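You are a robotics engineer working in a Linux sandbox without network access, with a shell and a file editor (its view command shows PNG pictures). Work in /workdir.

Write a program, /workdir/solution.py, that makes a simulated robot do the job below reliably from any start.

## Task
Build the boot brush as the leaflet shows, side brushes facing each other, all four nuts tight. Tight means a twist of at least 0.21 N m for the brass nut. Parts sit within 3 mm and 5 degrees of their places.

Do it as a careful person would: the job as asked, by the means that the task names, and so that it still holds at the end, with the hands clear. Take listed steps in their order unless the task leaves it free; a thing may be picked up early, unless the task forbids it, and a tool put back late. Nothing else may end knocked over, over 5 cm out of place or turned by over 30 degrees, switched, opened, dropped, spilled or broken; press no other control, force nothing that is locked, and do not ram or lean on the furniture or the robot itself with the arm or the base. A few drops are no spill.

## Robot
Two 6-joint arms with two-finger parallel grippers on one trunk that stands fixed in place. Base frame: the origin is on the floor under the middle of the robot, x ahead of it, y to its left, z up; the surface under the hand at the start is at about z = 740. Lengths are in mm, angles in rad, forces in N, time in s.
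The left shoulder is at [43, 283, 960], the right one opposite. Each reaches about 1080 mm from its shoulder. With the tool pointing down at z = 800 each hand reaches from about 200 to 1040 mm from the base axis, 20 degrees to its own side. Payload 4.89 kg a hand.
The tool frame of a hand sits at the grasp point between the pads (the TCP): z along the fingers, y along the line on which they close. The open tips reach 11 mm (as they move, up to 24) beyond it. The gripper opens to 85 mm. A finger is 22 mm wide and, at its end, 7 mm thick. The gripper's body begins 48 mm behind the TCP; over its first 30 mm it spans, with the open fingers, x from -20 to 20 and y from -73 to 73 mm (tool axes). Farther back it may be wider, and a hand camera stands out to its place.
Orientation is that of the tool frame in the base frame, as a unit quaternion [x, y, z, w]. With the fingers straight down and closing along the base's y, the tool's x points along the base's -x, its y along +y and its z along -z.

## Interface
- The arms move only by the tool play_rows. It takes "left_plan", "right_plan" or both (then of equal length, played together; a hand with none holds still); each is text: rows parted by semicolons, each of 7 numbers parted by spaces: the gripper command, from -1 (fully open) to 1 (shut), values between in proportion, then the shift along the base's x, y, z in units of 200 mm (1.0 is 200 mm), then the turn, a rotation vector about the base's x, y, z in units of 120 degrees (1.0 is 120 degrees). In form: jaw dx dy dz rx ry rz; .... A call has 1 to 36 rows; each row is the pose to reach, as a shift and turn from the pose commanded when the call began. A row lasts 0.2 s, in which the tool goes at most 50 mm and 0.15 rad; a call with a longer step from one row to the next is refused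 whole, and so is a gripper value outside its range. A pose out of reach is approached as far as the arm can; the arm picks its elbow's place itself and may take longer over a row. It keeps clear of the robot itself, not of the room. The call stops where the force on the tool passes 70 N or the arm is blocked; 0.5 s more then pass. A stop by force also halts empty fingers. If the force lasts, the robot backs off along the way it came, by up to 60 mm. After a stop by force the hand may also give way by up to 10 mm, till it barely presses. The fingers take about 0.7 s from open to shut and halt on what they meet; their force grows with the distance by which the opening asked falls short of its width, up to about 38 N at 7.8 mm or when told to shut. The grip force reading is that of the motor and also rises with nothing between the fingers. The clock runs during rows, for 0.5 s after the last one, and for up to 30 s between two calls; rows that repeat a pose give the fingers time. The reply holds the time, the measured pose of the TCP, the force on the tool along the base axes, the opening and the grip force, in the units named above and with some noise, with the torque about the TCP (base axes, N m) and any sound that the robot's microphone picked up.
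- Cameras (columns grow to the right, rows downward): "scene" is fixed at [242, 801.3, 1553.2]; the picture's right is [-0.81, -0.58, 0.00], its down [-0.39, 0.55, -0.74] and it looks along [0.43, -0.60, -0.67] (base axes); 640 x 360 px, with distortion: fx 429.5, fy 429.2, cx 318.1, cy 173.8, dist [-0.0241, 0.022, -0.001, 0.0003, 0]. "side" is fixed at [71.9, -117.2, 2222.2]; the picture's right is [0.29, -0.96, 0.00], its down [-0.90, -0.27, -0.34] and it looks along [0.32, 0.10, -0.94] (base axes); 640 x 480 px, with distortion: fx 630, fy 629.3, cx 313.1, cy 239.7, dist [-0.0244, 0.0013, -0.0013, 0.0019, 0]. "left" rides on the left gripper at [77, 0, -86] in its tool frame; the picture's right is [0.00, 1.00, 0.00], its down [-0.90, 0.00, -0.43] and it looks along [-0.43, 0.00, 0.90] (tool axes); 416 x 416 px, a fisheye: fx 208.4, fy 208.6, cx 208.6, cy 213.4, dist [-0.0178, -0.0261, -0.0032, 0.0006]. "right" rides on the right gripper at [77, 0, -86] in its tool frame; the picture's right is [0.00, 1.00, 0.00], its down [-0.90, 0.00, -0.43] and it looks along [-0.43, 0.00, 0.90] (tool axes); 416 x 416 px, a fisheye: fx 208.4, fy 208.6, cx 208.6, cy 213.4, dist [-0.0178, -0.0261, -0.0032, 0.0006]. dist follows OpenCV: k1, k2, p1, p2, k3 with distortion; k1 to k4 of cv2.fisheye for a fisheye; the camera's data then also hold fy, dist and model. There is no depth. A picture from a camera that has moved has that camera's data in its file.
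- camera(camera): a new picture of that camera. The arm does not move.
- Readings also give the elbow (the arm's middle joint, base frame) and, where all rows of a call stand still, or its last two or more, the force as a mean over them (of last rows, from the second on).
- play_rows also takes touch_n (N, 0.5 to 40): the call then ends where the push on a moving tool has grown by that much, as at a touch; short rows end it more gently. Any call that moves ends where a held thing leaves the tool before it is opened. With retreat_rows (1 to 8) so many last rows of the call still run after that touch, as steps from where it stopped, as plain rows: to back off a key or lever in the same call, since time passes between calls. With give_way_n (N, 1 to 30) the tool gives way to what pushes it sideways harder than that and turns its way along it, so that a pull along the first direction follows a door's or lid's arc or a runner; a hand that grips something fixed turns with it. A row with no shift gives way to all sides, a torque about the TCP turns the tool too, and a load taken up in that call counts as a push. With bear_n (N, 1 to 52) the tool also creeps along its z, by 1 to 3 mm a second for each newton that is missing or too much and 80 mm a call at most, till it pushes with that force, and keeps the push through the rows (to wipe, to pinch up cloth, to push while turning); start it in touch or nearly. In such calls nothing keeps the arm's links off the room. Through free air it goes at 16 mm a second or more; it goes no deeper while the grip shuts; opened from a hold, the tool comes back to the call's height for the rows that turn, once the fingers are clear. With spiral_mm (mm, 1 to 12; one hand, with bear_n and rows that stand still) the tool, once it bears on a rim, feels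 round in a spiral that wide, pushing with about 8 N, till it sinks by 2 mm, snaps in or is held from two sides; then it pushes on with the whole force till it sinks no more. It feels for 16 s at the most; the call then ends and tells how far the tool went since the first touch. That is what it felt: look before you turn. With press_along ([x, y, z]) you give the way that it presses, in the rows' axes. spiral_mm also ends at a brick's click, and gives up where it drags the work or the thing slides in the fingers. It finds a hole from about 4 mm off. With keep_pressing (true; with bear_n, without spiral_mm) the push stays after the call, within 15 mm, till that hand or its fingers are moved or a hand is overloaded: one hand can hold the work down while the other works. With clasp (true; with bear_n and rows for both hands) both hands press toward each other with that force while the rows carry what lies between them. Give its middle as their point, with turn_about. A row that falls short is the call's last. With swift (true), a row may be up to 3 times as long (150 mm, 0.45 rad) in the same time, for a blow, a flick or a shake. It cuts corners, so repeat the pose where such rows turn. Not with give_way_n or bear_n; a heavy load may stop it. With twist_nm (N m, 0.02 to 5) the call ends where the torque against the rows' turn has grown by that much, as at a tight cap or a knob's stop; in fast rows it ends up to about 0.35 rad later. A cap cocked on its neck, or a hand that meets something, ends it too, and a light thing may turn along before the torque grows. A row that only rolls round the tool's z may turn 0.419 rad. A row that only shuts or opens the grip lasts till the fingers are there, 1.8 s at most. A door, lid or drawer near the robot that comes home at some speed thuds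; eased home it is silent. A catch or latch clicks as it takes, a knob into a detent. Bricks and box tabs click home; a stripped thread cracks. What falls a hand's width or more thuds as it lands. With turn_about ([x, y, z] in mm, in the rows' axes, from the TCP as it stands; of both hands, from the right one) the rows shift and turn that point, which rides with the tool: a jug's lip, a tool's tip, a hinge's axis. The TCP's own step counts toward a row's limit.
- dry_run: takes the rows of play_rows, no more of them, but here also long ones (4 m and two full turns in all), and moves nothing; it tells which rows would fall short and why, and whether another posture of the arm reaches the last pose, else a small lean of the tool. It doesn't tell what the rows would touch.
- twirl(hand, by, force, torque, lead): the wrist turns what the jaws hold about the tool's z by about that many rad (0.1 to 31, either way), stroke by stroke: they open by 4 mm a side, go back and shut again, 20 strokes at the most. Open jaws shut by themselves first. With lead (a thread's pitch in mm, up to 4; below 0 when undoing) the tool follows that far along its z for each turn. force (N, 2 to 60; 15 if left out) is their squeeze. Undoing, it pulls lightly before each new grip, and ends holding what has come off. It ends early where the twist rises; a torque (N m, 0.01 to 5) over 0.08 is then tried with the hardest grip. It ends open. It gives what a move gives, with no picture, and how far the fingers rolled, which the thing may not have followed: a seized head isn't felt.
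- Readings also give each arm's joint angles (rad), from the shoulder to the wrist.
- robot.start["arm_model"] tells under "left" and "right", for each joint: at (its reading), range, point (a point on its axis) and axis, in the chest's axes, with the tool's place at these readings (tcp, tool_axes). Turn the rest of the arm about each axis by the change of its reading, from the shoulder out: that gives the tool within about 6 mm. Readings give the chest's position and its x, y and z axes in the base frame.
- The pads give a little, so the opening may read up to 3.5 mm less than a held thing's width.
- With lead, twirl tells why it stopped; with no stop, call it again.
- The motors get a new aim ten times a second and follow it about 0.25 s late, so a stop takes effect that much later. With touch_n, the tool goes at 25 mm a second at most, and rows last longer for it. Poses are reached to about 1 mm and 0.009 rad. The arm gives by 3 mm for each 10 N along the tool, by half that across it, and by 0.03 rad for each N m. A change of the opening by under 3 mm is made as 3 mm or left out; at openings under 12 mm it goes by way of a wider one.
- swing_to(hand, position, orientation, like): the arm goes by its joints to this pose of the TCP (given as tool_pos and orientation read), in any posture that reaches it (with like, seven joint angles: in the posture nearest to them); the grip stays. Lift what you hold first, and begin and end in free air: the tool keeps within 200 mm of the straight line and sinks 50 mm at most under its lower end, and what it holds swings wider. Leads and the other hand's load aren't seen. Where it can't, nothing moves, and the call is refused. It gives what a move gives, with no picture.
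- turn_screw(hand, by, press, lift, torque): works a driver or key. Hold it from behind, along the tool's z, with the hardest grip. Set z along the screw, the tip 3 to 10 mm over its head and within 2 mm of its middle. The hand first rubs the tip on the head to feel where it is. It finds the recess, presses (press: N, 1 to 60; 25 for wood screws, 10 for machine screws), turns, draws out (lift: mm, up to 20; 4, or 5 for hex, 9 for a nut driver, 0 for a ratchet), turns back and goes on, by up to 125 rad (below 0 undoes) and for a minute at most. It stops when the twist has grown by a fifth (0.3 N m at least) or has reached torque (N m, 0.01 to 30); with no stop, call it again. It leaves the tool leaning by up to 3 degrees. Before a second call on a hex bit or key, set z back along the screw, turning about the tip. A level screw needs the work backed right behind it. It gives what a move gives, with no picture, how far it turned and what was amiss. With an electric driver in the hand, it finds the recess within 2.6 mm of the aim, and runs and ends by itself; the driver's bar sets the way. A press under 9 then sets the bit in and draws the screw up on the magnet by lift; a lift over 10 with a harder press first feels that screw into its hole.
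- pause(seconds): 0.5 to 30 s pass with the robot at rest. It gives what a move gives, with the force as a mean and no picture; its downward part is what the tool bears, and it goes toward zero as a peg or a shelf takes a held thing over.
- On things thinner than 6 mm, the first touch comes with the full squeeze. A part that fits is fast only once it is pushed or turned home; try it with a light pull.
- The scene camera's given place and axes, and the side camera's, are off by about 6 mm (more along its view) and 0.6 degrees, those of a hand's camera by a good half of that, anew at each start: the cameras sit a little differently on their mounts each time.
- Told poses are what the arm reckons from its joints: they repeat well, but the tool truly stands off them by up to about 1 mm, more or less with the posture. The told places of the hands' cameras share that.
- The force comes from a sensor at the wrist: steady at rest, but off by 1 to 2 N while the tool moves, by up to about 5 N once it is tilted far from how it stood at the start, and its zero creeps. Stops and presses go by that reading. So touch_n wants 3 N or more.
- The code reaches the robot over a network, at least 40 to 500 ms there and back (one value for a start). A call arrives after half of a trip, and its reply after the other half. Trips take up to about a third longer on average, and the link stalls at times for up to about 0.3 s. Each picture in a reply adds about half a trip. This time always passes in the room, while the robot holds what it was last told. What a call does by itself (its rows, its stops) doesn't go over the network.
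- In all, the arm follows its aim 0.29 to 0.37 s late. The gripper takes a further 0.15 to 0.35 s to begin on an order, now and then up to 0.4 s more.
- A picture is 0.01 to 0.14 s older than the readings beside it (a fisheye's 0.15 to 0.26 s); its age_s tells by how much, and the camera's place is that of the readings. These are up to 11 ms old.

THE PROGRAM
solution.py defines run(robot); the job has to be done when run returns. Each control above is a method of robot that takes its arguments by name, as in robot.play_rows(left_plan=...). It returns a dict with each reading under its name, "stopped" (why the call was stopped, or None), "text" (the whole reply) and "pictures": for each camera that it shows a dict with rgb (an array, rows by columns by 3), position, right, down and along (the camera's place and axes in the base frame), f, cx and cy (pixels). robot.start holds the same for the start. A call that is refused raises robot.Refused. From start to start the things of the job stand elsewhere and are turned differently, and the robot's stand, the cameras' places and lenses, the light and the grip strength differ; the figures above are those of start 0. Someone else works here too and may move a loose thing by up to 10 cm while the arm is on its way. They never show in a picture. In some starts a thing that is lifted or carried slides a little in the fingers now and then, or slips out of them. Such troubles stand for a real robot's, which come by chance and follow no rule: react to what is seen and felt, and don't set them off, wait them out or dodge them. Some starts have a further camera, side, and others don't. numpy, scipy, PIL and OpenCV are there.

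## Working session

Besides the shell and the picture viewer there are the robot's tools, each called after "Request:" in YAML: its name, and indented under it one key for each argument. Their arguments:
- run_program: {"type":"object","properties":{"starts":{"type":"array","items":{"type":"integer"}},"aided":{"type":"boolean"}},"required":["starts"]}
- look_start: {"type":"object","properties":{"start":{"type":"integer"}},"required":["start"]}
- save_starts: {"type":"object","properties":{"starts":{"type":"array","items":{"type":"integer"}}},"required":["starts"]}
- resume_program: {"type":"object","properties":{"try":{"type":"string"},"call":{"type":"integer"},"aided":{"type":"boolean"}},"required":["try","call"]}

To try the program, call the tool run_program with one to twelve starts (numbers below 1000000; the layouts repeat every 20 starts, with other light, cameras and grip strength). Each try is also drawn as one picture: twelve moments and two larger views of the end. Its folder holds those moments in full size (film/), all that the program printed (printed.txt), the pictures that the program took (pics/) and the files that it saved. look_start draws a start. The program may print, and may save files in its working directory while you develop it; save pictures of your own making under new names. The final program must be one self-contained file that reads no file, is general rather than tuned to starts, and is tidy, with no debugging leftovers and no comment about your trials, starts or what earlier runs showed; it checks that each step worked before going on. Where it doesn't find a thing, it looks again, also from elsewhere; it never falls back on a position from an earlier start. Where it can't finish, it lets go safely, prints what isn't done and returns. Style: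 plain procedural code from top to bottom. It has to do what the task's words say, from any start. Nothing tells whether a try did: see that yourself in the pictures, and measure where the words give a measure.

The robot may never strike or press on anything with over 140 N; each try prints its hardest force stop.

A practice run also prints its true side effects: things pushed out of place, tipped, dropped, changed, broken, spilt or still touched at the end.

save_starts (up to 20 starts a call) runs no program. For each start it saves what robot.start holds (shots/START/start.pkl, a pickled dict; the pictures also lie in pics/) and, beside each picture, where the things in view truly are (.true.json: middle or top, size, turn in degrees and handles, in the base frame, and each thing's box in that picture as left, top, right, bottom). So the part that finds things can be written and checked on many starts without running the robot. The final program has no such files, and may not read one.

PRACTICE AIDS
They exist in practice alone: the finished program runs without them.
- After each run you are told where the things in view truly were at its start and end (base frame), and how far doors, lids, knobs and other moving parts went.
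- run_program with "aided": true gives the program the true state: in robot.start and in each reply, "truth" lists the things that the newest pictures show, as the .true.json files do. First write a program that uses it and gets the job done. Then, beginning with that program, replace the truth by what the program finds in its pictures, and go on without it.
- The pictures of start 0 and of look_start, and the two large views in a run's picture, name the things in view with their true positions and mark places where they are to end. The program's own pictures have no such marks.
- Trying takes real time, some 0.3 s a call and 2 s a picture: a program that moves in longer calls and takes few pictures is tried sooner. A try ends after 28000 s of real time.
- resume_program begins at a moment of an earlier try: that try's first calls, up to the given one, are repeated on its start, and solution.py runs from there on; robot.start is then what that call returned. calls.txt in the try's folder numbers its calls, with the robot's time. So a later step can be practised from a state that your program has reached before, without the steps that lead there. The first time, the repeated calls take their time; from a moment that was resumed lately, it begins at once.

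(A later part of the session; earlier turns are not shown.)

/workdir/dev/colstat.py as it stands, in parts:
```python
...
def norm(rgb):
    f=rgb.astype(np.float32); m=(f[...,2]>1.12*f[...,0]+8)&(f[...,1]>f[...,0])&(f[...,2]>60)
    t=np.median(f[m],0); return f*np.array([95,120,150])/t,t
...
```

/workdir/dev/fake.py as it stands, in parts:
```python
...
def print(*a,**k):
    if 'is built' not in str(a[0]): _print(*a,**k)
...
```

Request:
run_program:
  starts: [101,102,103,104,105,106,107,108,109,110,111,112]
  aided: false

```text
start 101: the program ran to its end; ended at 1870 s after 721 calls; force stops 0; side effects: none; picture: runs/033_start101/film.png
truly, at the start (base frame, mm): boot brush base middle [575.0, -68.0, 817.0], turned -88.0 degrees; sole brush middle [469.0, 108.0, 760.0], turned 179.0 degrees; sole brush middle [590.0, 160.0, 760.0], turned -76.0 degrees; sole brush middle [491.0, 262.0, 760.0], turned -64.0 degrees; heel bar middle [647.0, 393.0, 757.0], turned -167.0 degrees; wooden cheek middle [498.0, -456.0, 792.0], turned 111.0 degrees; side brush middle [635.0, -402.0, 769.0], turned 7.0 degrees; top rail middle [772.0, -513.0, 744.0], turned 52.0 degrees; wooden cheek middle [793.0, 147.0, 792.0], turned -9.0 degrees; side brush middle [738.0, -145.0, 769.0], turned 31.0 degrees; top rail middle [663.0, 283.0, 744.0], turned -62.0 degrees; brass nut middle [566.0, -259.0, 747.0], turned 3.0 degrees; brass nut middle [751.0, -340.0, 747.0], turned 137.0 degrees; brass nut middle [483.0, -315.0, 747.0], turned -63.0 degrees; brass nut middle [751.0, -284.0, 747.0], turned -13.0 degrees
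truly, at the end (base frame, mm): boot brush base middle [575.0, -68.0, 817.0], turned -88.0 degrees; sole brush middle [589.0, -68.0, 784.0], turned 92.0 degrees; sole brush middle [641.0, -66.0, 784.0], turned -88.0 degrees; sole brush middle [537.0, -69.0, 784.0], turned -88.0 degrees; heel bar middle [492.0, -71.0, 781.0], turned 92.0 degrees; wooden cheek middle [585.0, 32.0, 816.0], turned 92.0 degrees; side brush middle [586.0, 11.0, 838.0], turned 92.0 degrees; top rail middle [593.0, -167.0, 873.0], turned 92.0 degrees; wooden cheek middle [593.0, -167.0, 816.0], turned -88.0 degrees; side brush middle [591.0, -145.0, 838.0], turned -88.0 degrees; top rail middle [585.0, 33.0, 873.0], turned -88.0 degrees; brass nut middle [640.0, 35.0, 884.0], turned -19.0 degrees; brass nut middle [530.0, 30.0, 884.0], turned -154.0 degrees; brass nut middle [648.0, -165.0, 884.0], turned -86.0 degrees; brass nut middle [538.0, -169.0, 884.0], turned -37.0 degrees
The boot brush is built and all four nuts are tight.

start 102: the program ran to its end; ended at 2031 s after 863 calls; force stops 0; side effects: none; picture: runs/033_start102/film.png
truly, at the start (base frame, mm): boot brush base middle [475.0, 80.0, 817.0], turned -90.0 degrees; sole brush middle [299.0, 30.0, 760.0], turned 66.0 degrees; sole brush middle [435.0, 323.0, 760.0], turned -75.0 degrees; sole brush middle [531.0, 278.0, 760.0], turned 101.0 degrees; heel bar middle [346.0, 301.0, 757.0], turned 84.0 degrees; wooden cheek middle [474.0, -111.0, 792.0], turned -62.0 degrees; side brush middle [351.0, -222.0, 769.0], turned -84.0 degrees; top rail middle [404.0, -315.0, 744.0], turned 106.0 degrees; wooden cheek middle [562.0, 437.0, 792.0], turned 95.0 degrees; side brush middle [673.0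, -255.0, 769.0], turned -35.0 degrees; top rail middle [635.0, 562.0, 744.0], turned 77.0 degrees; brass nut middle [311.0, -67.0, 747.0], turned -22.0 degrees; brass nut middle [627.0, -138.0, 747.0], turned -95.0 degrees; brass nut middle [487.0, -230.0, 747.0], turned -22.0 degrees; brass nut middle [284.0, -133.0, 747.0], turned 19.0 degrees; boot brush leaflet middle [806.0, 52.0, 873.0], turned -87.0 degrees
truly, at the end (base frame, mm): boot brush base middle [475.0, 80.0, 817.0], turned -90.0 degrees; sole brush middle [489.0, 80.0, 784.0], turned 90.0 degrees; sole brush middle [437.0, 80.0, 784.0], turned 90.0 degrees; sole brush middle [541.0, 80.0, 784.0], turned 90.0 degrees; heel bar middle [393.0, 81.0, 781.0], turned -90.0 degrees; wooden cheek middle [489.0, -19.0, 816.0], turned -90.0 degrees; side brush middle [489.0, 2.0, 838.0], turned -90.0 degrees; top rail middle [489.0, -19.0, 873.0], turned 90.0 degrees; wooden cheek middle [489.0, 180.0, 816.0], turned 90.0 degrees; side brush middle [489.0, 159.0, 838.0], turned 90.0 degrees; top rail middle [490.0, 180.0, 873.0], turned 91.0 degrees; brass nut middle [434.0, 180.0, 884.0], turned -39.0 degrees; brass nut middle [544.0, 180.0, 884.0], turned -124.0 degrees; brass nut middle [544.0, -20.0, 884.0], turned -38.0 degrees; brass nut middle [434.0, -20.0, 884.0], turned 0.0 degrees
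Looking again: the sole brush hangs lower in the fingers than it did.
Looking again: the cheek slipped out of the right hand.
The boot brush is built and all four nuts are tight.

start 103: the program ran to its end; ended at 2034 s after 773 calls; force stops 0; side effects: none; picture: runs/033_start103/film.png
truly, at the start (base frame, mm): boot brush base middle [579.0, 67.0, 817.0], turned 78.0 degrees; sole brush middle [393.0, 234.0, 760.0], turned 82.0 degrees; sole brush middle [418.0, 402.0, 760.0], turned 51.0 degrees; sole brush middle [617.0, 323.0, 760.0], turned 55.0 degrees; heel bar middle [733.0, 448.0, 757.0], turned 13.0 degrees; wooden cheek middle [744.0, -222.0, 792.0], turned -82.0 degrees; side brush middle [539.0, -148.0, 769.0], turned -45.0 degrees; top rail middle [511.0, -390.0, 744.0], turned -126.0 degrees; wooden cheek middle [537.0, 629.0, 792.0], turned -63.0 degrees; side brush middle [652.0, -132.0, 769.0], turned -14.0 degrees; top rail middle [540.0, 458.0, 744.0], turned -41.0 degrees; brass nut middle [412.0, -23.0, 747.0], turned 89.0 degrees; brass nut middle [375.0, -126.0, 747.0], turned 5.0 degrees; brass nut middle [389.0, -195.0, 747.0], turned 48.0 degrees; brass nut middle [515.0, -233.0, 747.0], turned -129.0 degrees; boot brush leaflet middle [844.0, 129.0, 873.0], turned -86.0 degrees
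truly, at the end (base frame, mm): boot brush base middle [578.0, 67.0, 817.0], turned 78.0 degrees; sole brush middle [564.0, 71.0, 784.0], turned 78.0 degrees; sole brush middle [514.0, 82.0, 784.0], turned -102.0 degrees; sole brush middle [615.0, 59.0, 784.0], turned -102.0 degrees; heel bar middle [659.0, 50.0, 781.0], turned -102.0 degrees; wooden cheek middle [586.0, 168.0, 816.0], turned 78.0 degrees; side brush middle [548.0, -6.0, 838.0], turned -102.0 degrees; top rail middle [543.0, -27.0, 873.0], turned -102.0 degrees; wooden cheek middle [543.0, -27.0, 816.0], turned -102.0 degrees; side brush middle [581.0, 147.0, 838.0], turned 78.0 degrees; top rail middle [585.0, 168.0, 873.0], turned -102.0 degrees; brass nut middle [489.0, -16.0, 884.0], turned 53.0 degrees; brass nut middle [532.0, 180.0, 884.0], turned 57.0 degrees; brass nut middle [639.0, 156.0, 884.0], turned 102.0 degrees; brass nut middle [597.0, -39.0, 884.0], turned -168.0 degrees
Looking again: the sole brush is not where it was.
The boot brush is built and all four nuts are tight.

start 104: the program ran to its end; ended at 1878 s after 718 calls; force stops 0; side effects: none; picture: runs/033_start104/film.png
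truly, at the start (base frame, mm): boot brush base middle [485.0, -58.0, 817.0], turned -90.0 degrees; sole brush middle [307.0, 169.0, 760.0], turned -51.0 degrees; sole brush middle [602.0, 248.0, 760.0], turned -176.0 degrees; sole brush middle [437.0, 357.0, 760.0], turned 114.0 degrees; heel bar middle [578.0, 143.0, 757.0], turned 73.0 degrees; wooden cheek middle [608.0, -395.0, 792.0], turned -73.0 degrees; side brush middle [414.0, -259.0, 769.0], turned 116.0 degrees; top rail middle [565.0, -509.0, 744.0], turned -99.0 degrees; wooden cheek middle [414.0, 175.0, 792.0], turned -4.0 degrees; side brush middle [521.0, -275.0, 769.0], turned 100.0 degrees; top rail middle [543.0, 525.0, 744.0], turned -164.0 degrees; brass nut middle [632.0, -24.0, 747.0], turned -136.0 degrees; brass nut middle [444.0, -379.0, 747.0], turned 122.0 degrees; brass nut middle [663.0, -238.0, 747.0], turned 131.0 degrees; brass nut middle [623.0, -84.0, 747.0], turned 49.0 degrees; boot brush leaflet middle [820.0, -7.0, 873.0], turned -91.0 degrees
truly, at the end (base frame, mm): boot brush base middle [484.0, -58.0, 817.0], turned -90.0 degrees; sole brush middle [498.0, -59.0, 784.0], turned -90.0 degrees; sole brush middle [550.0, -58.0, 784.0], turned 90.0 degrees; sole brush middle [446.0, -59.0, 784.0], turned 90.0 degrees; heel bar middle [401.0, -58.0, 781.0], turned 90.0 degrees; wooden cheek middle [499.0, -158.0, 816.0], turned -90.0 degrees; side brush middle [499.0, 21.0, 838.0], turned 90.0 degrees; top rail middle [499.0, -158.0, 873.0], turned -90.0 degrees; wooden cheek middle [499.0, 42.0, 816.0], turned 90.0 degrees; side brush middle [499.0, -136.0, 838.0], turned -90.0 degrees; top rail middle [498.0, 42.0, 873.0], turned 90.0 degrees; brass nut middle [443.0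, 42.0, 884.0], turned -163.0 degrees; brass nut middle [443.0, -158.0, 884.0], turned 94.0 degrees; brass nut middle [553.0, -158.0, 884.0], turned 104.0 degrees; brass nut middle [553.0, 42.0, 884.0], turned 21.0 degrees
The boot brush is built and all four nuts are tight.

start 105: the program ran to its end; ended at 1828 s after 740 calls; force stops 0; side effects: none; picture: runs/033_start105/film.png
truly, at the start (base frame, mm): boot brush base middle [575.0, 80.0, 817.0], turned -90.0 degrees; sole brush middle [556.0, 335.0, 760.0], turned -90.0 degrees; sole brush middle [407.0, 171.0, 760.0], turned -53.0 degrees; sole brush middle [429.0, 300.0, 760.0], turned -107.0 degrees; heel bar middle [560.0, 452.0, 757.0], turned 168.0 degrees; wooden cheek middle [564.0, -190.0, 792.0], turned -173.0 degrees; side brush middle [734.0, 169.0, 769.0], turned 15.0 degrees; top rail middle [452.0, -178.0, 744.0], turned -148.0 degrees; wooden cheek middle [626.0, 562.0, 792.0], turned 59.0 degrees; side brush middle [467.0, -331.0, 769.0], turned -39.0 degrees; top rail middle [670.0, 332.0, 744.0], turned -48.0 degrees; brass nut middle [425.0, -69.0, 747.0], turned 152.0 degrees; brass nut middle [607.0, -373.0, 747.0], turned -5.0 degrees; brass nut middle [685.0, -195.0, 747.0], turned -102.0 degrees; brass nut middle [667.0, -328.0, 747.0], turned 65.0 degrees; boot brush leaflet middle [915.0, 50.0, 873.0], turned -89.0 degrees
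truly, at the end (base frame, mm): boot brush base middle [575.0, 80.0, 817.0], turned -90.0 degrees; sole brush middle [642.0, 80.0, 784.0], turned 90.0 degrees; sole brush middle [589.0, 80.0, 784.0], turned -90.0 degrees; sole brush middle [538.0, 80.0, 784.0], turned 90.0 degrees; heel bar middle [493.0, 81.0, 781.0], turned 90.0 degrees; wooden cheek middle [590.0, -20.0, 816.0], turned -90.0 degrees; side brush middle [590.0, 159.0, 838.0], turned 90.0 degrees; top rail middle [590.0, 180.0, 873.0], turned -90.0 degrees; wooden cheek middle [590.0, 180.0, 816.0], turned 90.0 degrees; side brush middle [590.0, 1.0, 838.0], turned -90.0 degrees; top rail middle [590.0, -19.0, 873.0], turned -90.0 degrees; brass nut middle [644.0, 180.0, 884.0], turned 123.0 degrees; brass nut middle [534.0, 180.0, 884.0], turned -36.0 degrees; brass nut middle [534.0, -20.0, 884.0], turned -129.0 degrees; brass nut middle [644.0, -20.0, 884.0], turned 49.0 degrees
The boot brush is built and all four nuts are tight.

start 106: the program ran to its end; ended at 1901 s after 732 calls; force stops 0; side effects: none; picture: runs/033_start106/film.png
truly, at the start (base frame, mm): boot brush base middle [470.0, 105.0, 817.0], turned -89.0 degrees; sole brush middle [296.0, 178.0, 760.0], turned -149.0 degrees; sole brush middle [462.0, 364.0, 760.0], turned 120.0 degrees; sole brush middle [355.0, 317.0, 760.0], turned -121.0 degrees; heel bar middle [717.0, 404.0, 757.0], turned -57.0 degrees; wooden cheek middle [624.0, -276.0, 792.0], turned 27.0 degrees; side brush middle [587.0, -86.0, 769.0], turned -53.0 degrees; top rail middle [477.0, -393.0, 744.0], turned -79.0 degrees; wooden cheek middle [536.0, 517.0, 792.0], turned -28.0 degrees; side brush middle [397.0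, -187.0, 769.0], turned -144.0 degrees; top rail middle [654.0, 241.0, 744.0], turned 17.0 degrees; brass nut middle [498.0, -290.0, 747.0], turned 143.0 degrees; brass nut middle [505.0, -182.0, 747.0], turned -53.0 degrees; brass nut middle [397.0, -103.0, 747.0], turned 94.0 degrees; brass nut middle [655.0, -2.0, 747.0], turned 116.0 degrees; boot brush leaflet middle [814.0, 93.0, 873.0], turned -92.0 degrees
truly, at the end (base frame, mm): boot brush base middle [470.0, 105.0, 817.0], turned -89.0 degrees; sole brush middle [432.0, 105.0, 784.0], turned 91.0 degrees; sole brush middle [536.0, 106.0, 784.0], turned 91.0 degrees; sole brush middle [484.0, 106.0, 784.0], turned 91.0 degrees; heel bar middle [388.0, 104.0, 781.0], turned -89.0 degrees; wooden cheek middle [482.0, 206.0, 816.0], turned 91.0 degrees; side brush middle [483.0, 184.0, 838.0], turned 91.0 degrees; top rail middle [486.0, 6.0, 873.0], turned -89.0 degrees; wooden cheek middle [486.0, 6.0, 816.0], turned -89.0 degrees; side brush middle [485.0, 28.0, 838.0], turned -89.0 degrees; top rail middle [483.0, 206.0, 873.0], turned 91.0 degrees; brass nut middle [541.0, 7.0, 884.0], turned 118.0 degrees; brass nut middle [537.0, 207.0, 884.0], turned -80.0 degrees; brass nut middle [431.0, 5.0, 884.0], turned 69.0 degrees; brass nut middle [427.0, 205.0, 884.0], turned 101.0 degrees
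The boot brush is built and all four nuts are tight.

start 107: the program ran to its end; ended at 1818 s after 732 calls; force stops 0; side effects: none; picture: runs/033_start107/film.png
truly, at the start (base frame, mm): boot brush base middle [525.0, -70.0, 817.0], turned -90.0 degrees; sole brush middle [683.0, 305.0, 760.0], turned 76.0 degrees; sole brush middle [494.0, 127.0, 760.0], turned -131.0 degrees; sole brush middle [604.0, 146.0, 760.0], turned -67.0 degrees; heel bar middle [732.0, 186.0, 757.0], turned 11.0 degrees; wooden cheek middle [610.0, -371.0, 792.0], turned 84.0 degrees; side brush middle [676.0, -287.0, 769.0], turned -67.0 degrees; top rail middle [662.0, -519.0, 744.0], turned -164.0 degrees; wooden cheek middle [359.0, 117.0, 792.0], turned -163.0 degrees; side brush middle [499.0, -560.0, 769.0], turned 119.0 degrees; top rail middle [558.0, 415.0, 744.0], turned -53.0 degrees; brass nut middle [444.0, -234.0, 747.0], turned -67.0 degrees; brass nut middle [360.0, -348.0, 747.0], turned 173.0 degrees; brass nut middle [662.0, -86.0, 747.0], turned 114.0 degrees; brass nut middle [482.0, -398.0, 747.0], turned 93.0 degrees; boot brush leaflet middle [872.0, -112.0, 873.0], turned -92.0 degrees
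truly, at the end (base frame, mm): boot brush base middle [525.0, -70.0, 817.0], turned -90.0 degrees; sole brush middle [590.0, -70.0, 784.0], turned -90.0 degrees; sole brush middle [538.0, -70.0, 784.0], turned -90.0 degrees; sole brush middle [487.0, -71.0, 784.0], turned -90.0 degrees; heel bar middle [442.0, -70.0, 781.0], turned -90.0 degrees; wooden cheek middle [539.0, 30.0, 816.0], turned 90.0 degrees; side brush middle [539.0, 9.0, 838.0], turned 90.0 degrees; top rail middle [540.0, -170.0, 873.0], turned -90.0 degrees; wooden cheek middle [540.0, -170.0, 816.0], turned -90.0 degrees; side brush middle [540.0, -149.0, 838.0], turned -90.0 degrees; top rail middle [539.0, 30.0, 873.0], turned -90.0 degrees; brass nut middle [484.0, 30.0, 884.0], turned 4.0 degrees; brass nut middle [594.0, -170.0, 884.0], turned 156.0 degrees; brass nut middle [594.0, 30.0, 884.0], turned 97.0 degrees; brass nut middle [484.0, -170.0, 884.0], turned 74.0 degrees
The boot brush is built and all four nuts are tight.

start 108: the program ran to its end; ended at 1942 s after 780 calls; force stops 0; side effects: none; picture: runs/033_start108/film.png
truly, at the start (base frame, mm): boot brush base middle [682.0, 106.0, 817.0], turned 91.0 degrees; sole brush middle [499.0, 146.0, 760.0], turned -11.0 degrees; sole brush middle [639.0, 422.0, 760.0], turned -169.0 degrees; sole brush middle [747.0, 315.0, 760.0], turned -98.0 degrees; heel bar middle [792.0, 448.0, 757.0], turned -27.0 degrees; wooden cheek middle [765.0, -124.0, 792.0], turned 27.0 degrees; side brush middle [655.0, -97.0, 769.0], turned -165.0 degrees; top rail middle [794.0, -310.0, 744.0], turned -149.0 degrees; wooden cheek middle [709.0, 581.0, 792.0], turned -158.0 degrees; side brush middle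 [560.0, -187.0, 769.0], turned 2.0 degrees; top rail middle [489.0, 490.0, 744.0], turned 67.0 degrees; brass nut middle [668.0, -193.0, 747.0], turned 25.0 degrees; brass nut middle [475.0, -54.0, 747.0], turned 63.0 degrees; brass nut middle [476.0, -339.0, 747.0], turned 52.0 degrees; brass nut middle [538.0, -10.0, 747.0], turned 165.0 degrees
truly, at the end (base frame, mm): boot brush base middle [682.0, 106.0, 817.0], turned 90.0 degrees; sole brush middle [616.0, 106.0, 784.0], turned -90.0 degrees; sole brush middle [667.0, 106.0, 784.0], turned 90.0 degrees; sole brush middle [720.0, 106.0, 784.0], turned 90.0 degrees; heel bar middle [765.0, 106.0, 781.0], turned 90.0 degrees; wooden cheek middle [668.0, 7.0, 816.0], turned -90.0 degrees; side brush middle [668.0, 28.0, 838.0], turned -90.0 degrees; top rail middle [668.0, 7.0, 873.0], turned -90.0 degrees; wooden cheek middle [668.0, 206.0, 816.0], turned 91.0 degrees; side brush middle [668.0, 184.0, 838.0], turned 91.0 degrees; top rail middle [667.0, 206.0, 873.0], turned 90.0 degrees; brass nut middle [723.0, 6.0, 884.0], turned 5.0 degrees; brass nut middle [722.0, 206.0, 884.0], turned 50.0 degrees; brass nut middle [613.0, 6.0, 884.0], turned 25.0 degrees; brass nut middle [612.0, 206.0, 884.0], turned 146.0 degrees
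Looking again: the sole brush is not where it was.
The boot brush is built and all four nuts are tight.

start 109: the program ran to its end; ended at 2020 s after 713 calls; force stops 0; side effects: none; picture: runs/033_start109/film.png
truly, at the start (base frame, mm): boot brush base middle [575.0, 30.0, 817.0], turned -90.0 degrees; sole brush middle [501.0, 403.0, 760.0], turned 179.0 degrees; sole brush middle [719.0, 522.0, 760.0], turned 14.0 degrees; sole brush middle [594.0, 263.0, 760.0], turned -74.0 degrees; heel bar middle [732.0, 251.0, 757.0], turned -121.0 degrees; wooden cheek middle [655.0, -250.0, 792.0], turned 83.0 degrees; side brush middle [651.0, -178.0, 769.0], turned 85.0 degrees; top rail middle [464.0, -213.0, 744.0], turned -145.0 degrees; wooden cheek middle [663.0, 393.0, 792.0], turned 104.0 degrees; side brush middle [515.0, -411.0, 769.0], turned 158.0 degrees; top rail middle [452.0, 237.0, 744.0], turned 140.0 degrees; brass nut middle [722.0, 2.0, 747.0], turned 143.0 degrees; brass nut middle [739.0, -111.0, 747.0], turned 33.0 degrees; brass nut middle [592.0, -313.0, 747.0], turned -112.0 degrees; brass nut middle [390.0, -7.0, 747.0], turned 41.0 degrees
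truly, at the end (base frame, mm): boot brush base middle [575.0, 30.0, 817.0], turned -90.0 degrees; sole brush middle [537.0, 30.0, 784.0], turned 90.0 degrees; sole brush middle [589.0, 30.0, 784.0], turned -90.0 degrees; sole brush middle [641.0, 30.0, 784.0], turned -90.0 degrees; heel bar middle [493.0, 30.0, 781.0], turned 90.0 degrees; wooden cheek middle [590.0, -70.0, 816.0], turned -90.0 degrees; side brush middle [589.0, 109.0, 838.0], turned 90.0 degrees; top rail middle [590.0, 130.0, 873.0], turned -90.0 degrees; wooden cheek middle [589.0, 130.0, 816.0], turned 90.0 degrees; side brush middle [590.0, -48.0, 838.0], turned -90.0 degrees; top rail middle [589.0, -70.0, 873.0], turned 90.0 degrees; brass nut middle [644.0, 130.0, 884.0], turned 115.0 degrees; brass nut middle [534.0, -70.0, 884.0], turned 7.0 degrees; brass nut middle [644.0, -70.0, 884.0], turned -139.0 degrees; brass nut middle [534.0, 130.0, 884.0], turned 12.0 degrees
The boot brush is built and all four nuts are tight.

start 110: the program ran to its end; ended at 2586 s after 1197 calls; force stops 0; side effects: none; picture: runs/033_start110/film.png
truly, at the start (base frame, mm): boot brush base middle [524.0, -25.0, 817.0], turned -90.0 degrees; sole brush middle [340.0, 159.0, 760.0], turned 77.0 degrees; sole brush middle [353.0, 25.0, 760.0], turned -129.0 degrees; sole brush middle [660.0, 182.0, 760.0], turned -103.0 degrees; heel bar middle [696.0, 308.0, 757.0], turned -134.0 degrees; wooden cheek middle [688.0, -143.0, 792.0], turned 3.0 degrees; side brush middle [589.0, -270.0, 769.0], turned 34.0 degrees; top rail middle [538.0, -440.0, 744.0], turned 129.0 degrees; wooden cheek middle [493.0, 260.0, 792.0], turned -124.0 degrees; side brush middle [662.0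, -402.0, 769.0], turned -74.0 degrees; top rail middle [400.0, 440.0, 744.0], turned 14.0 degrees; brass nut middle [333.0, -179.0, 747.0], turned 36.0 degrees; brass nut middle [430.0, -392.0, 747.0], turned 167.0 degrees; brass nut middle [463.0, -286.0, 747.0], turned 6.0 degrees; brass nut middle [744.0, -278.0, 747.0], turned 80.0 degrees; boot brush leaflet middle [843.0, 4.0, 873.0], turned -91.0 degrees
truly, at the end (base frame, mm): boot brush base middle [523.0, -24.0, 817.0], turned -90.0 degrees; sole brush middle [485.0, -24.0, 784.0], turned 90.0 degrees; sole brush middle [537.0, -24.0, 784.0], turned -90.0 degrees; sole brush middle [589.0, -24.0, 784.0], turned 90.0 degrees; heel bar middle [441.0, -25.0, 781.0], turned 90.0 degrees; wooden cheek middle [537.0, -124.0, 816.0], turned -90.0 degrees; side brush middle [536.0, 55.0, 838.0], turned 90.0 degrees; top rail middle [538.0, -124.0, 873.0], turned 91.0 degrees; wooden cheek middle [537.0, 76.0, 816.0], turned 90.0 degrees; side brush middle [537.0, -102.0, 838.0], turned -90.0 degrees; top rail middle [537.0, 76.0, 873.0], turned 91.0 degrees; brass nut middle [483.0, -125.0, 884.0], turned 16.0 degrees; brass nut middle [482.0, 75.0, 884.0], turned 151.0 degrees; brass nut middle [593.0, -124.0, 884.0], turned -10.0 degrees; brass nut middle [592.0, 76.0, 884.0], turned 58.0 degrees
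Looking again: the sole brush slipped out of the right hand.
Looking again: the side brush did not go on.
Looking again: the top rail slipped out of the left hand.
Looking again: the fingers did not close on the nut.
The boot brush is built and all four nuts are tight.

start 111: the program ran to its end; ended at 2793 s after 1239 calls; force stops 0; side effects: none; picture: runs/033_start111/film.png
truly, at the start (base frame, mm): boot brush base middle [567.0, 63.0, 817.0], turned -4.0 degrees; sole brush middle [474.0, 413.0, 760.0], turned -70.0 degrees; sole brush middle [441.0, 233.0, 760.0], turned -161.0 degrees; sole brush middle [635.0, 241.0, 760.0], turned 17.0 degrees; heel bar middle [590.0, 459.0, 757.0], turned -22.0 degrees; wooden cheek middle [550.0, -209.0, 792.0], turned 48.0 degrees; side brush middle [442.0, -327.0, 769.0], turned 108.0 degrees; top rail middle [709.0, -361.0, 744.0], turned -118.0 degrees; wooden cheek middle [743.0, 410.0, 792.0], turned -38.0 degrees; side brush middle [670.0, -147.0, 769.0], turned -125.0 degrees; top rail middle [494.0, 553.0, 744.0], turned -100.0 degrees; brass nut middle [347.0, 102.0, 747.0], turned -150.0 degrees; brass nut middle [408.0, -146.0, 747.0], turned -53.0 degrees; brass nut middle [364.0, 38.0, 747.0], turned 40.0 degrees; brass nut middle [517.0, -80.0, 747.0], turned -164.0 degrees; boot brush leaflet middle [837.0, 14.0, 873.0], turned -91.0 degrees
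truly, at the end (base frame, mm): boot brush base middle [566.0, 64.0, 817.0], turned -4.0 degrees; sole brush middle [564.0, 26.0, 784.0], turned 177.0 degrees; sole brush middle [567.0, 78.0, 784.0], turned 177.0 degrees; sole brush middle [571.0, 129.0, 784.0], turned 176.0 degrees; heel bar middle [561.0, -19.0, 781.0], turned -4.0 degrees; wooden cheek middle [467.0, 85.0, 816.0], turned 177.0 degrees; side brush middle [645.0, 74.0, 838.0], turned -4.0 degrees; top rail middle [467.0, 84.0, 873.0], turned -3.0 degrees; wooden cheek middle [667.0, 72.0, 816.0], turned -4.0 degrees; side brush middle [488.0, 83.0, 838.0], turned 177.0 degrees; top rail middle [667.0, 71.0, 873.0], turned 176.0 degrees; brass nut middle [464.0, 29.0, 884.0], turned -173.0 degrees; brass nut middle [670.0, 127.0, 884.0], turned 50.0 degrees; brass nut middle [471.0, 139.0, 884.0], turned 17.0 degrees; brass nut middle [664.0, 17.0, 884.0], turned -99.0 degrees
Looking again: the sole brush slipped out of the left hand.
Looking again: the sole brush has slid in the fingers.
Looking again: the sole brush has slid in the fingers.
Looking again: the top rail slipped out of the left hand.
Looking again: the nut slipped out of the left hand.
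Looking again: the nut slipped out of the left hand.
The boot brush is built and all four nuts are tight.

start 112: the program ran to its end; ended at 1998 s after 762 calls; force stops 0; side effects: none; picture: runs/033_start112/film.png
truly, at the start (base frame, mm): boot brush base middle [503.0, 27.0, 817.0], turned -83.0 degrees; sole brush middle [502.0, 223.0, 760.0], turned -151.0 degrees; sole brush middle [409.0, 418.0, 760.0], turned -177.0 degrees; sole brush middle [368.0, 306.0, 760.0], turned 128.0 degrees; heel bar middle [673.0, 158.0, 757.0], turned 93.0 degrees; wooden cheek middle [630.0, -500.0, 792.0], turned -99.0 degrees; side brush middle [547.0, -191.0, 769.0], turned 73.0 degrees; top rail middle [651.0, -407.0, 744.0], turned -78.0 degrees; wooden cheek middle [582.0, 338.0, 792.0], turned 113.0 degrees; side brush middle [592.0, -313.0, 769.0], turned -90.0 degrees; top rail middle [599.0, 473.0, 744.0], turned -144.0 degrees; brass nut middle [444.0, -305.0, 747.0], turned 127.0 degrees; brass nut middle [359.0, -208.0, 747.0], turned -95.0 degrees; brass nut middle [768.0, -307.0, 747.0], turned -83.0 degrees; brass nut middle [441.0, -160.0, 747.0], turned -166.0 degrees; boot brush leaflet middle [860.0, -42.0, 873.0], turned -86.0 degrees
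truly, at the end (base frame, mm): boot brush base middle [502.0, 27.0, 817.0], turned -83.0 degrees; sole brush middle [465.0, 21.0, 784.0], turned 97.0 degrees; sole brush middle [516.0, 28.0, 784.0], turned 97.0 degrees; sole brush middle [568.0, 34.0, 784.0], turned 97.0 degrees; heel bar middle [420.0, 16.0, 781.0], turned 97.0 degrees; wooden cheek middle [528.0, -71.0, 816.0], turned -83.0 degrees; side brush middle [506.0, 106.0, 838.0], turned 97.0 degrees; top rail middle [528.0, -71.0, 873.0], turned -83.0 degrees; wooden cheek middle [504.0, 127.0, 816.0], turned 97.0 degrees; side brush middle [525.0, -49.0, 838.0], turned -83.0 degrees; top rail middle [504.0, 127.0, 873.0], turned -83.0 degrees; brass nut middle [583.0, -64.0, 884.0], turned 106.0 degrees; brass nut middle [474.0, -78.0, 884.0], turned -115.0 degrees; brass nut middle [449.0, 121.0, 884.0], turned -102.0 degrees; brass nut middle [559.0, 134.0, 884.0], turned 171.0 degrees
Looking again: the sole brush is not where it was.
The boot brush is built and all four nuts are tight.
```

```bash
cd /workdir; ls runs/033_start110; ls runs/033_start110/film | head -20; grep -h "Looking\|Not done\|built" runs/033_start*/printed.txt | sort | uniq -c; cat runs/033_start110/printed.txt | tail -8; tail -5 runs/033_start110/calls.txt
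```

```text
calls.txt
film
film.png
pics
printed.txt
solution.py
00_0s.png
01_65s.png
02_136s.png
03_243s.png
04_380s.png
05_585s.png
06_844s.png
07_1042s.png
08_1283s.png
09_1721s.png
10_2164s.png
11_2586s.png
      1 Looking again: the cheek slipped out of the right hand.
      1 Looking again: the fingers did not close on the nut.
      2 Looking again: the nut slipped out of the left hand.
      1 Looking again: the side brush did not go on.
      1 Looking again: the sole brush hangs lower in the fingers than it did.
      2 Looking again: the sole brush has slid in the fingers.
      3 Looking again: the sole brush is not where it was.
      1 Looking again: the sole brush slipped out of the left hand.
      1 Looking again: the sole brush slipped out of the right hand.
      2 Looking again: the top rail slipped out of the left hand.
     12 The boot brush is built and all four nuts are tight.
Looking again: the sole brush slipped out of the right hand.
Looking again: the side brush did not go on.
Looking again: the top rail slipped out of the left hand.
Looking again: the fingers did not close on the nut.
The boot brush is built and all four nuts are tight.
1193 2577.1 s play_rows
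1194 2578.6 s play_rows
1195 2580.5 s play_rows
1196 2582.1 s play_rows
1197 2586.0 s play_rows
```

View /workdir/runs/033_start110/film.png

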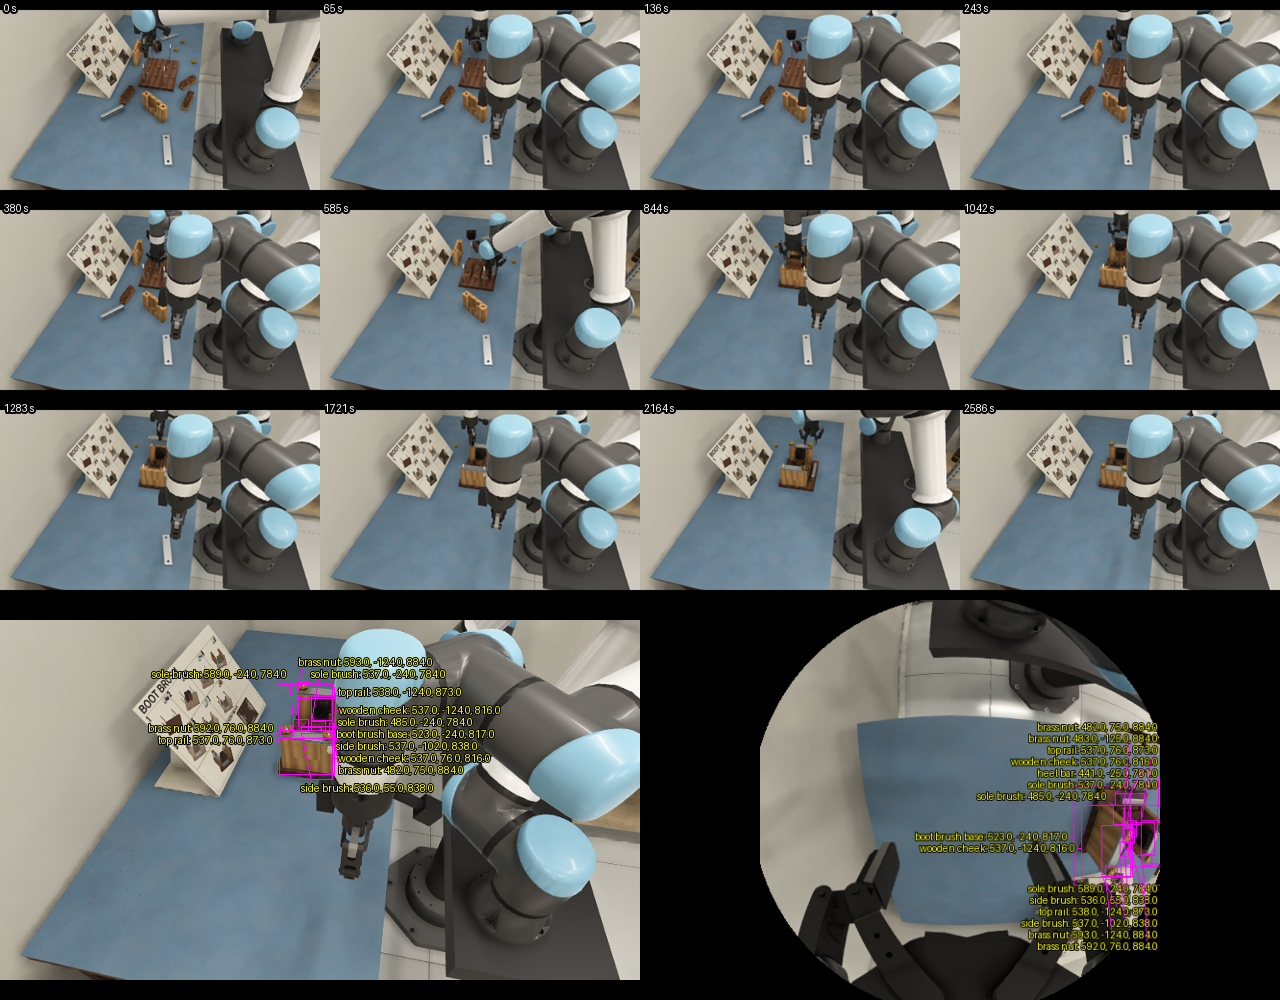

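```bash
cd /workdir; cat > dev/endcheck.py <<'EOF'
import numpy as np
D = {
101: "575,-68,817,-88|589,-68,784,92;641,-66,784,-88;537,-69,784,-88|492,-71,781,92|585,32,816,92;593,-167,816,-88|586,11,838,92;591,-145,838,-88|593,-167,873,92;585,33,873,-88|640,35,884,0;530,30,884,0;648,-165,884,0;538,-169,884,0",
102: "475,80,817,-90|489,80,784,90;437,80,784,90;541,80,784,90|393,81,781,-90|489,-19,816,-90;489,180,816,90|489,2,838,-90;489,159,838,90|489,-19,873,90;490,180,873,91|434,180,884,0;544,180,884,0;544,-20,884,0;434,-20,884,0",
103: "578,67,817,78|564,71,784,78;514,82,784,-102;615,59,784,-102|659,50,781,-102|586,168,816,78;543,-27,816,-102|548,-6,838,-102;581,147,838,78|543,-27,873,-102;585,168,873,-102|489,-16,884,0;532,180,884,0;639,156,884,0;597,-39,884,0",
104: "484,-58,817,-90|498,-59,784,-90;550,-58,784,90;446,-59,784,90|401,-58,781,90|499,-158,816,-90;499,42,816,90|499,21,838,90;499,-136,838,-90|499,-158,873,-90;498,42,873,90|443,42,884,0;443,-158,884,0;553,-158,884,0;553,42,884,0",
105: "575,80,817,-90|642,80,784,90;589,80,784,-90;538,80,784,90|493,81,781,90|590,-20,816,-90;590,180,816,90|590,159,838,90;590,1,838,-90|590,180,873,-90;590,-19,873,-90|644,180,884,0;534,180,884,0;534,-20,884,0;644,-20,884,0",
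106: "470,105,817,-89|432,105,784,91;536,106,784,91;484,106,784,91|388,104,781,-89|482,206,816,91;486,6,816,-89|483,184,838,91;485,28,838,-89|486,6,873,-89;483,206,873,91|541,7,884,0;537,207,884,0;431,5,884,0;427,205,884,0",
107: "525,-70,817,-90|590,-70,784,-90;538,-70,784,-90;487,-71,784,-90|442,-70,781,-90|539,30,816,90;540,-170,816,-90|539,9,838,90;540,-149,838,-90|540,-170,873,-90;539,30,873,-90|484,30,884,0;594,-170,884,0;594,30,884,0;484,-170,884,0",
108: "682,106,817,90|616,106,784,-90;667,106,784,90;720,106,784,90|765,106,781,90|668,7,816,-90;668,206,816,91|668,28,838,-90;668,184,838,91|668,7,873,-90;667,206,873,90|723,6,884,0;722,206,884,0;613,6,884,0;612,206,884,0",
109: "575,30,817,-90|537,30,784,90;589,30,784,-90;641,30,784,-90|493,30,781,90|590,-70,816,-90;589,130,816,90|589,109,838,90;590,-48,838,-90|590,130,873,-90;589,-70,873,90|644,130,884,0;534,-70,884,0;644,-70,884,0;534,130,884,0",
110: "523,-24,817,-90|485,-24,784,90;537,-24,784,-90;589,-24,784,90|441,-25,781,90|537,-124,816,-90;537,76,816,90|536,55,838,90;537,-102,838,-90|538,-124,873,91;537,76,873,91|483,-125,884,0;482,75,884,0;593,-124,884,0;592,76,884,0",
111: "566,64,817,-4|564,26,784,177;567,78,784,177;571,129,784,176|561,-19,781,-4|467,85,816,177;667,72,816,-4|645,74,838,-4;488,83,838,177|467,84,873,-3;667,71,873,176|464,29,884,0;670,127,884,0;471,139,884,0;664,17,884,0",
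112: "502,27,817,-83|465,21,784,97;516,28,784,97;568,34,784,97|420,16,781,97|528,-71,816,-83;504,127,816,97|506,106,838,97;525,-49,838,-83|528,-71,873,-83;504,127,873,-83|583,-64,884,0;474,-78,884,0;449,121,884,0;559,134,884,0",
}
names = "sole heel cheek side rail nut".split()
rows = {}
for s, t in D.items():
    g = [np.array([[float(v) for v in p.split(",")] for p in q.split(";")]) for q in t.split("|")]
    b = g[0][0]; a = np.radians(b[3]); R = np.array([[np.cos(a), np.sin(a)], [-np.sin(a), np.cos(a)]])
    for n, P in zip(names, g[1:]):
        L = np.c_[(P[:, :2] - b[:2]) @ R.T, P[:, 2] - b[2], (P[:, 3] - b[3] + 90) % 360 - 90]
        L = L[np.lexsort((np.round(L[:, 1] / 10), np.round(L[:, 0] / 50)))]
        for i, l in enumerate(L): rows.setdefault((n, i), []).append(l)
for k, v in rows.items():
    v = np.array(v); m = np.median(v, 0)
    turn = (v[:, 3] + 90) % 180 - 90
    print(k, np.round(m[:3], 1), "max off", round(np.linalg.norm(v[:, :3] - m[:3], axis=1).max(), 1),
          "" if k[0] == "nut" else f"max turn {abs(turn).max()}  turns {sorted(set(np.round(v[:,3]/180).astype(int)*180))}")
EOF
python3 dev/endcheck.py; cmp solution.py runs/033_start101/solution.py && echo same; awk 'length>120' solution.py | wc -l; grep -n "def tighten" -A45 solution.py
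```

```text
('sole', 0) [ -0. -38. -33.] max off 1.5 max turn 1.0  turns [np.int64(0), np.int64(180)]
('sole', 1) [  0.  14. -33.] max off 1.1 max turn 1.0  turns [np.int64(0), np.int64(180)]
('sole', 2) [  0.  66. -33.] max off 1.4 max turn 0.0  turns [np.int64(0), np.int64(180)]
('heel', 0) [  0.  -82.7 -36. ] max off 1.2 max turn 0.0  turns [np.int64(0), np.int64(180)]
('cheek', 0) [-100.   14.   -1.] max off 1.0 max turn 1.0  turns [np.int64(180)]
('cheek', 1) [100.   14.4  -1. ] max off 1.3 max turn 1.0  turns [np.int64(0)]
('side', 0) [-79.  14.  21.] max off 1.4 max turn 1.0  turns [np.int64(180)]
('side', 1) [78. 14. 21.] max off 1.5 max turn 1.0  turns [np.int64(0)]
('rail', 0) [-100.    14.1   56. ] max off 1.1 max turn 1.0  turns [np.int64(0), np.int64(180)]
('rail', 1) [100.   14.4  56. ] max off 1.2 max turn 1.0  turns [np.int64(0), np.int64(180)]
('nut', 0) [-100.  -41.   67.] max off 1.2 
('nut', 1) [-100.   69.   67.] max off 1.0 
('nut', 2) [100.  -40.9  67. ] max off 1.3 
('nut', 3) [100.   69.1  67. ] max off 1.2 
same
0
```

View /workdir/runs/033_start111/film.png

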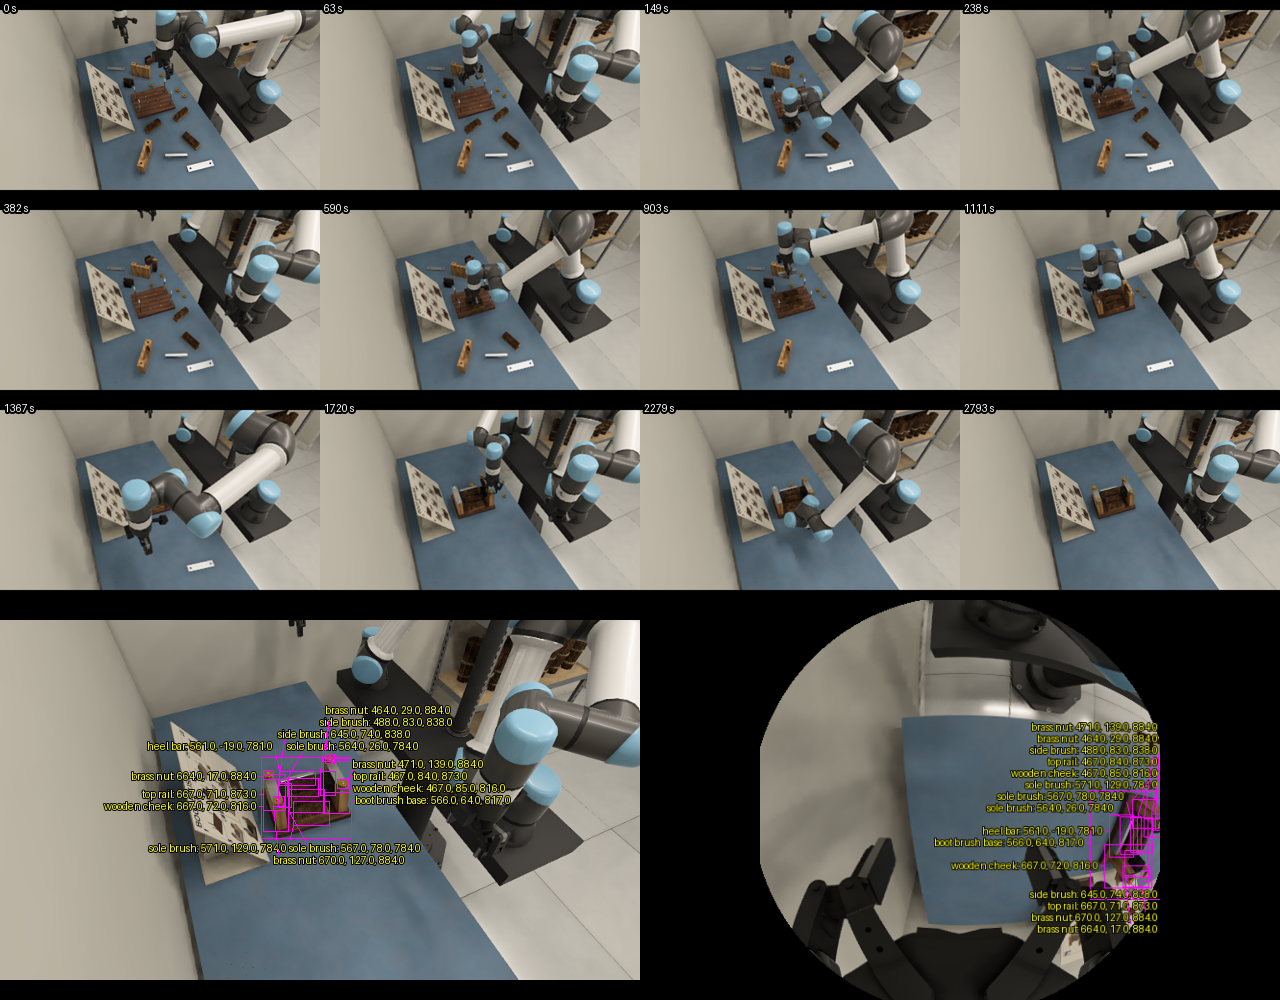

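```bash
cd /workdir; grep -n "twirl" solution.py; n=$(grep -n "twirl" solution.py | head -1 | cut -d: -f1); sed -n "$((n-22)),$((n+40))p" solution.py; grep -n "#" solution.py | head -30; sed -n 1,20p solution.py
```

```text
1554:        job.read = job.robot.twirl(hand=arm, by=10, lead=PITCH, torque=NUT_TORQUES[rolled > 50])
    move(job, arm, at_height(job.aim[arm], top + how.short + 14), step=15)
    set_gap(job, arm, 0)
    proud = lower(job, arm, at_height(job.aim[arm], top - 4), 8) - 4
    move(job, arm, at_height(job.aim[arm], top + how.short + 25), step=15)
    if abs(proud) > 2.5:
        set_gap(job, arm, thing.width + 8)
        lower(job, arm, at_height(end, (goal @ grip)[2, 3] + max(proud, how.short)), 6)
        set_gap(job, arm, 0)
        thing.holder = arm
        raise Trouble(f"the {thing.kind} stands {proud:.0f} mm off its seat")


def screw_down(job, arm, thing, goal):
    """Turn the nut down its thread till it is tight, setting the hand to its height again and again."""
    grip = goal @ inv(thing.pose)
    lower(job, arm, at_height(job.aim[arm], grip[2, 3] + THREAD - 1), 5, 1)
    forget(job, thing)
    set_gap(job, arm, 44)
    rolled, misses, stops = 0.0, 0, 0
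    while rolled < 80 and misses < 3 and stops < 3:
        left = max(0, THREAD - PITCH * rolled / (2 * np.pi))
        move(job, arm, frame(*goal[:2, 3], grip[2, 3] + left, coords(job.aim[arm])[3]), rest=1)
        job.read = job.robot.twirl(hand=arm, by=10, lead=PITCH, torque=NUT_TORQUES[rolled > 50])
        job.aim[arm], stopped = hand_pose(job, arm), job.read["stopped"] or ""
        rolled += job.read["fingers rolled"]
        misses += "nothing" in stopped
        stops += bool(stopped)
        set_gap(job, arm, 44)
        if "torque asked" in stopped and PITCH * rolled / (2 * np.pi) > THREAD - 1.2:
            break
    else:
        if misses == 3:
            raise Trouble("the nut is not on its stud")
        job.flaws.append("a nut is on its stud, but may not be tight")
    job.things.append(thing)
    move(job, arm, raised(job.aim[arm], 40), step=15)


def fit(job, arm, thing, seat):
    goal = line_up(job, arm, thing, seat)
    enter(job, arm, thing, goal)
    (screw_down if thing.kind == "nut" else press_home)(job, arm, thing, goal)
    thing.pose, thing.holder, thing.seat = goal, None, seat


# ---------------------------------------------------------------- the order of work

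def strain(arm, pose):
    """How awkward a pose is for the arm."""
    return 0.7 * abs(wrist_turn(arm, pose)) + max(0, stretch(arm, pose) - 650) / 25


def ways_to_pick(job, thing, grips):
    """The arms and grips that can take the thing, each with its merit."""
    for arm, grip in product(ARMS, grips):
        pose = thing.pose @ grip.path[0]
        if tilt_of(pose) < 0.96 and moved(pose, hand_corners(grip.width, grip.gap))[:, 2].min() > job.table - 0.5:
            ends = grip.path[:1] + grip.path[1:][-1:]
            room = min(room_at(job, arm, thing.pose @ end, grip.gap, without=[thing]) for end in ends)
            if room > 2:
                yield min(room, 12) + grip.merit - strain(arm, raised(pose, 100)) + whim(job), arm, grip


22:# ---------------------------------------------------------------- geometry
97:# ---------------------------------------------------------------- shapes
98:# An edge sample is a row: its point, the normals of the two faces that meet there, the
99:# shade that falls off outward, 1 if it also shows where both faces are in view, and the
100:# radius to which it is rounded.
149:# boxes: the solid shape. edges: what is matched in pictures. faces: what shows from
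150:# above, as a material, a rectangle and a height. count: how many the kit holds.
229:# The camera, its bracket, the block opposite to it, and the round wrist.
234:# ---------------------------------------------------------------- pictures
325:# ---------------------------------------------------------------- fitting a shape to its edges
465:# ---------------------------------------------------------------- finding things
635:# ---------------------------------------------------------------- finding a part that has fallen
636:# It may lie in any way, so it is painted over the pictures, piece by piece, till it covers what they show.
646:# The corners and the material of each convex piece, in their order along the axis that is given first.
848:# ---------------------------------------------------------------- moving the arms
949:# ---------------------------------------------------------------- keeping clear
1121:# ---------------------------------------------------------------- looking round
1230:# ---------------------------------------------------------------- picking up and setting down
1261:# Where a part can be pinched just to move it: a box of it, and the axis along which the fingers close on that.
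1473:# ---------------------------------------------------------------- fitting a part
1577:# ---------------------------------------------------------------- the order of work
1651:NUT_TORQUES = 0.3, 0.25  # the second is for pads that slip before they reach the first
"""Build the boot brush: sole brushes, heel bar, cheeks, side brushes, top rails, nuts.

Poses are 4 x 4 matrices in mm. A part's frame sits under its middle, x along its
length and z up. A hand's frame sits at the TCP, z up the wrist, y along the closing
line and x away from the camera, so that a hand pointing down has only a heading.
"""
from functools import lru_cache
from itertools import chain, product
from types import SimpleNamespace

import cv2
import numpy as np
from numpy.linalg import inv, norm
from scipy.ndimage import gaussian_filter1d
from scipy.spatial.transform import Rotation

ARMS = {"left": 1, "right": -1}
TABLE_COLOUR = np.array([95.0, 120.0, 150.0])
RED, WARM, WHITE, UNBLUE = range(4)
```

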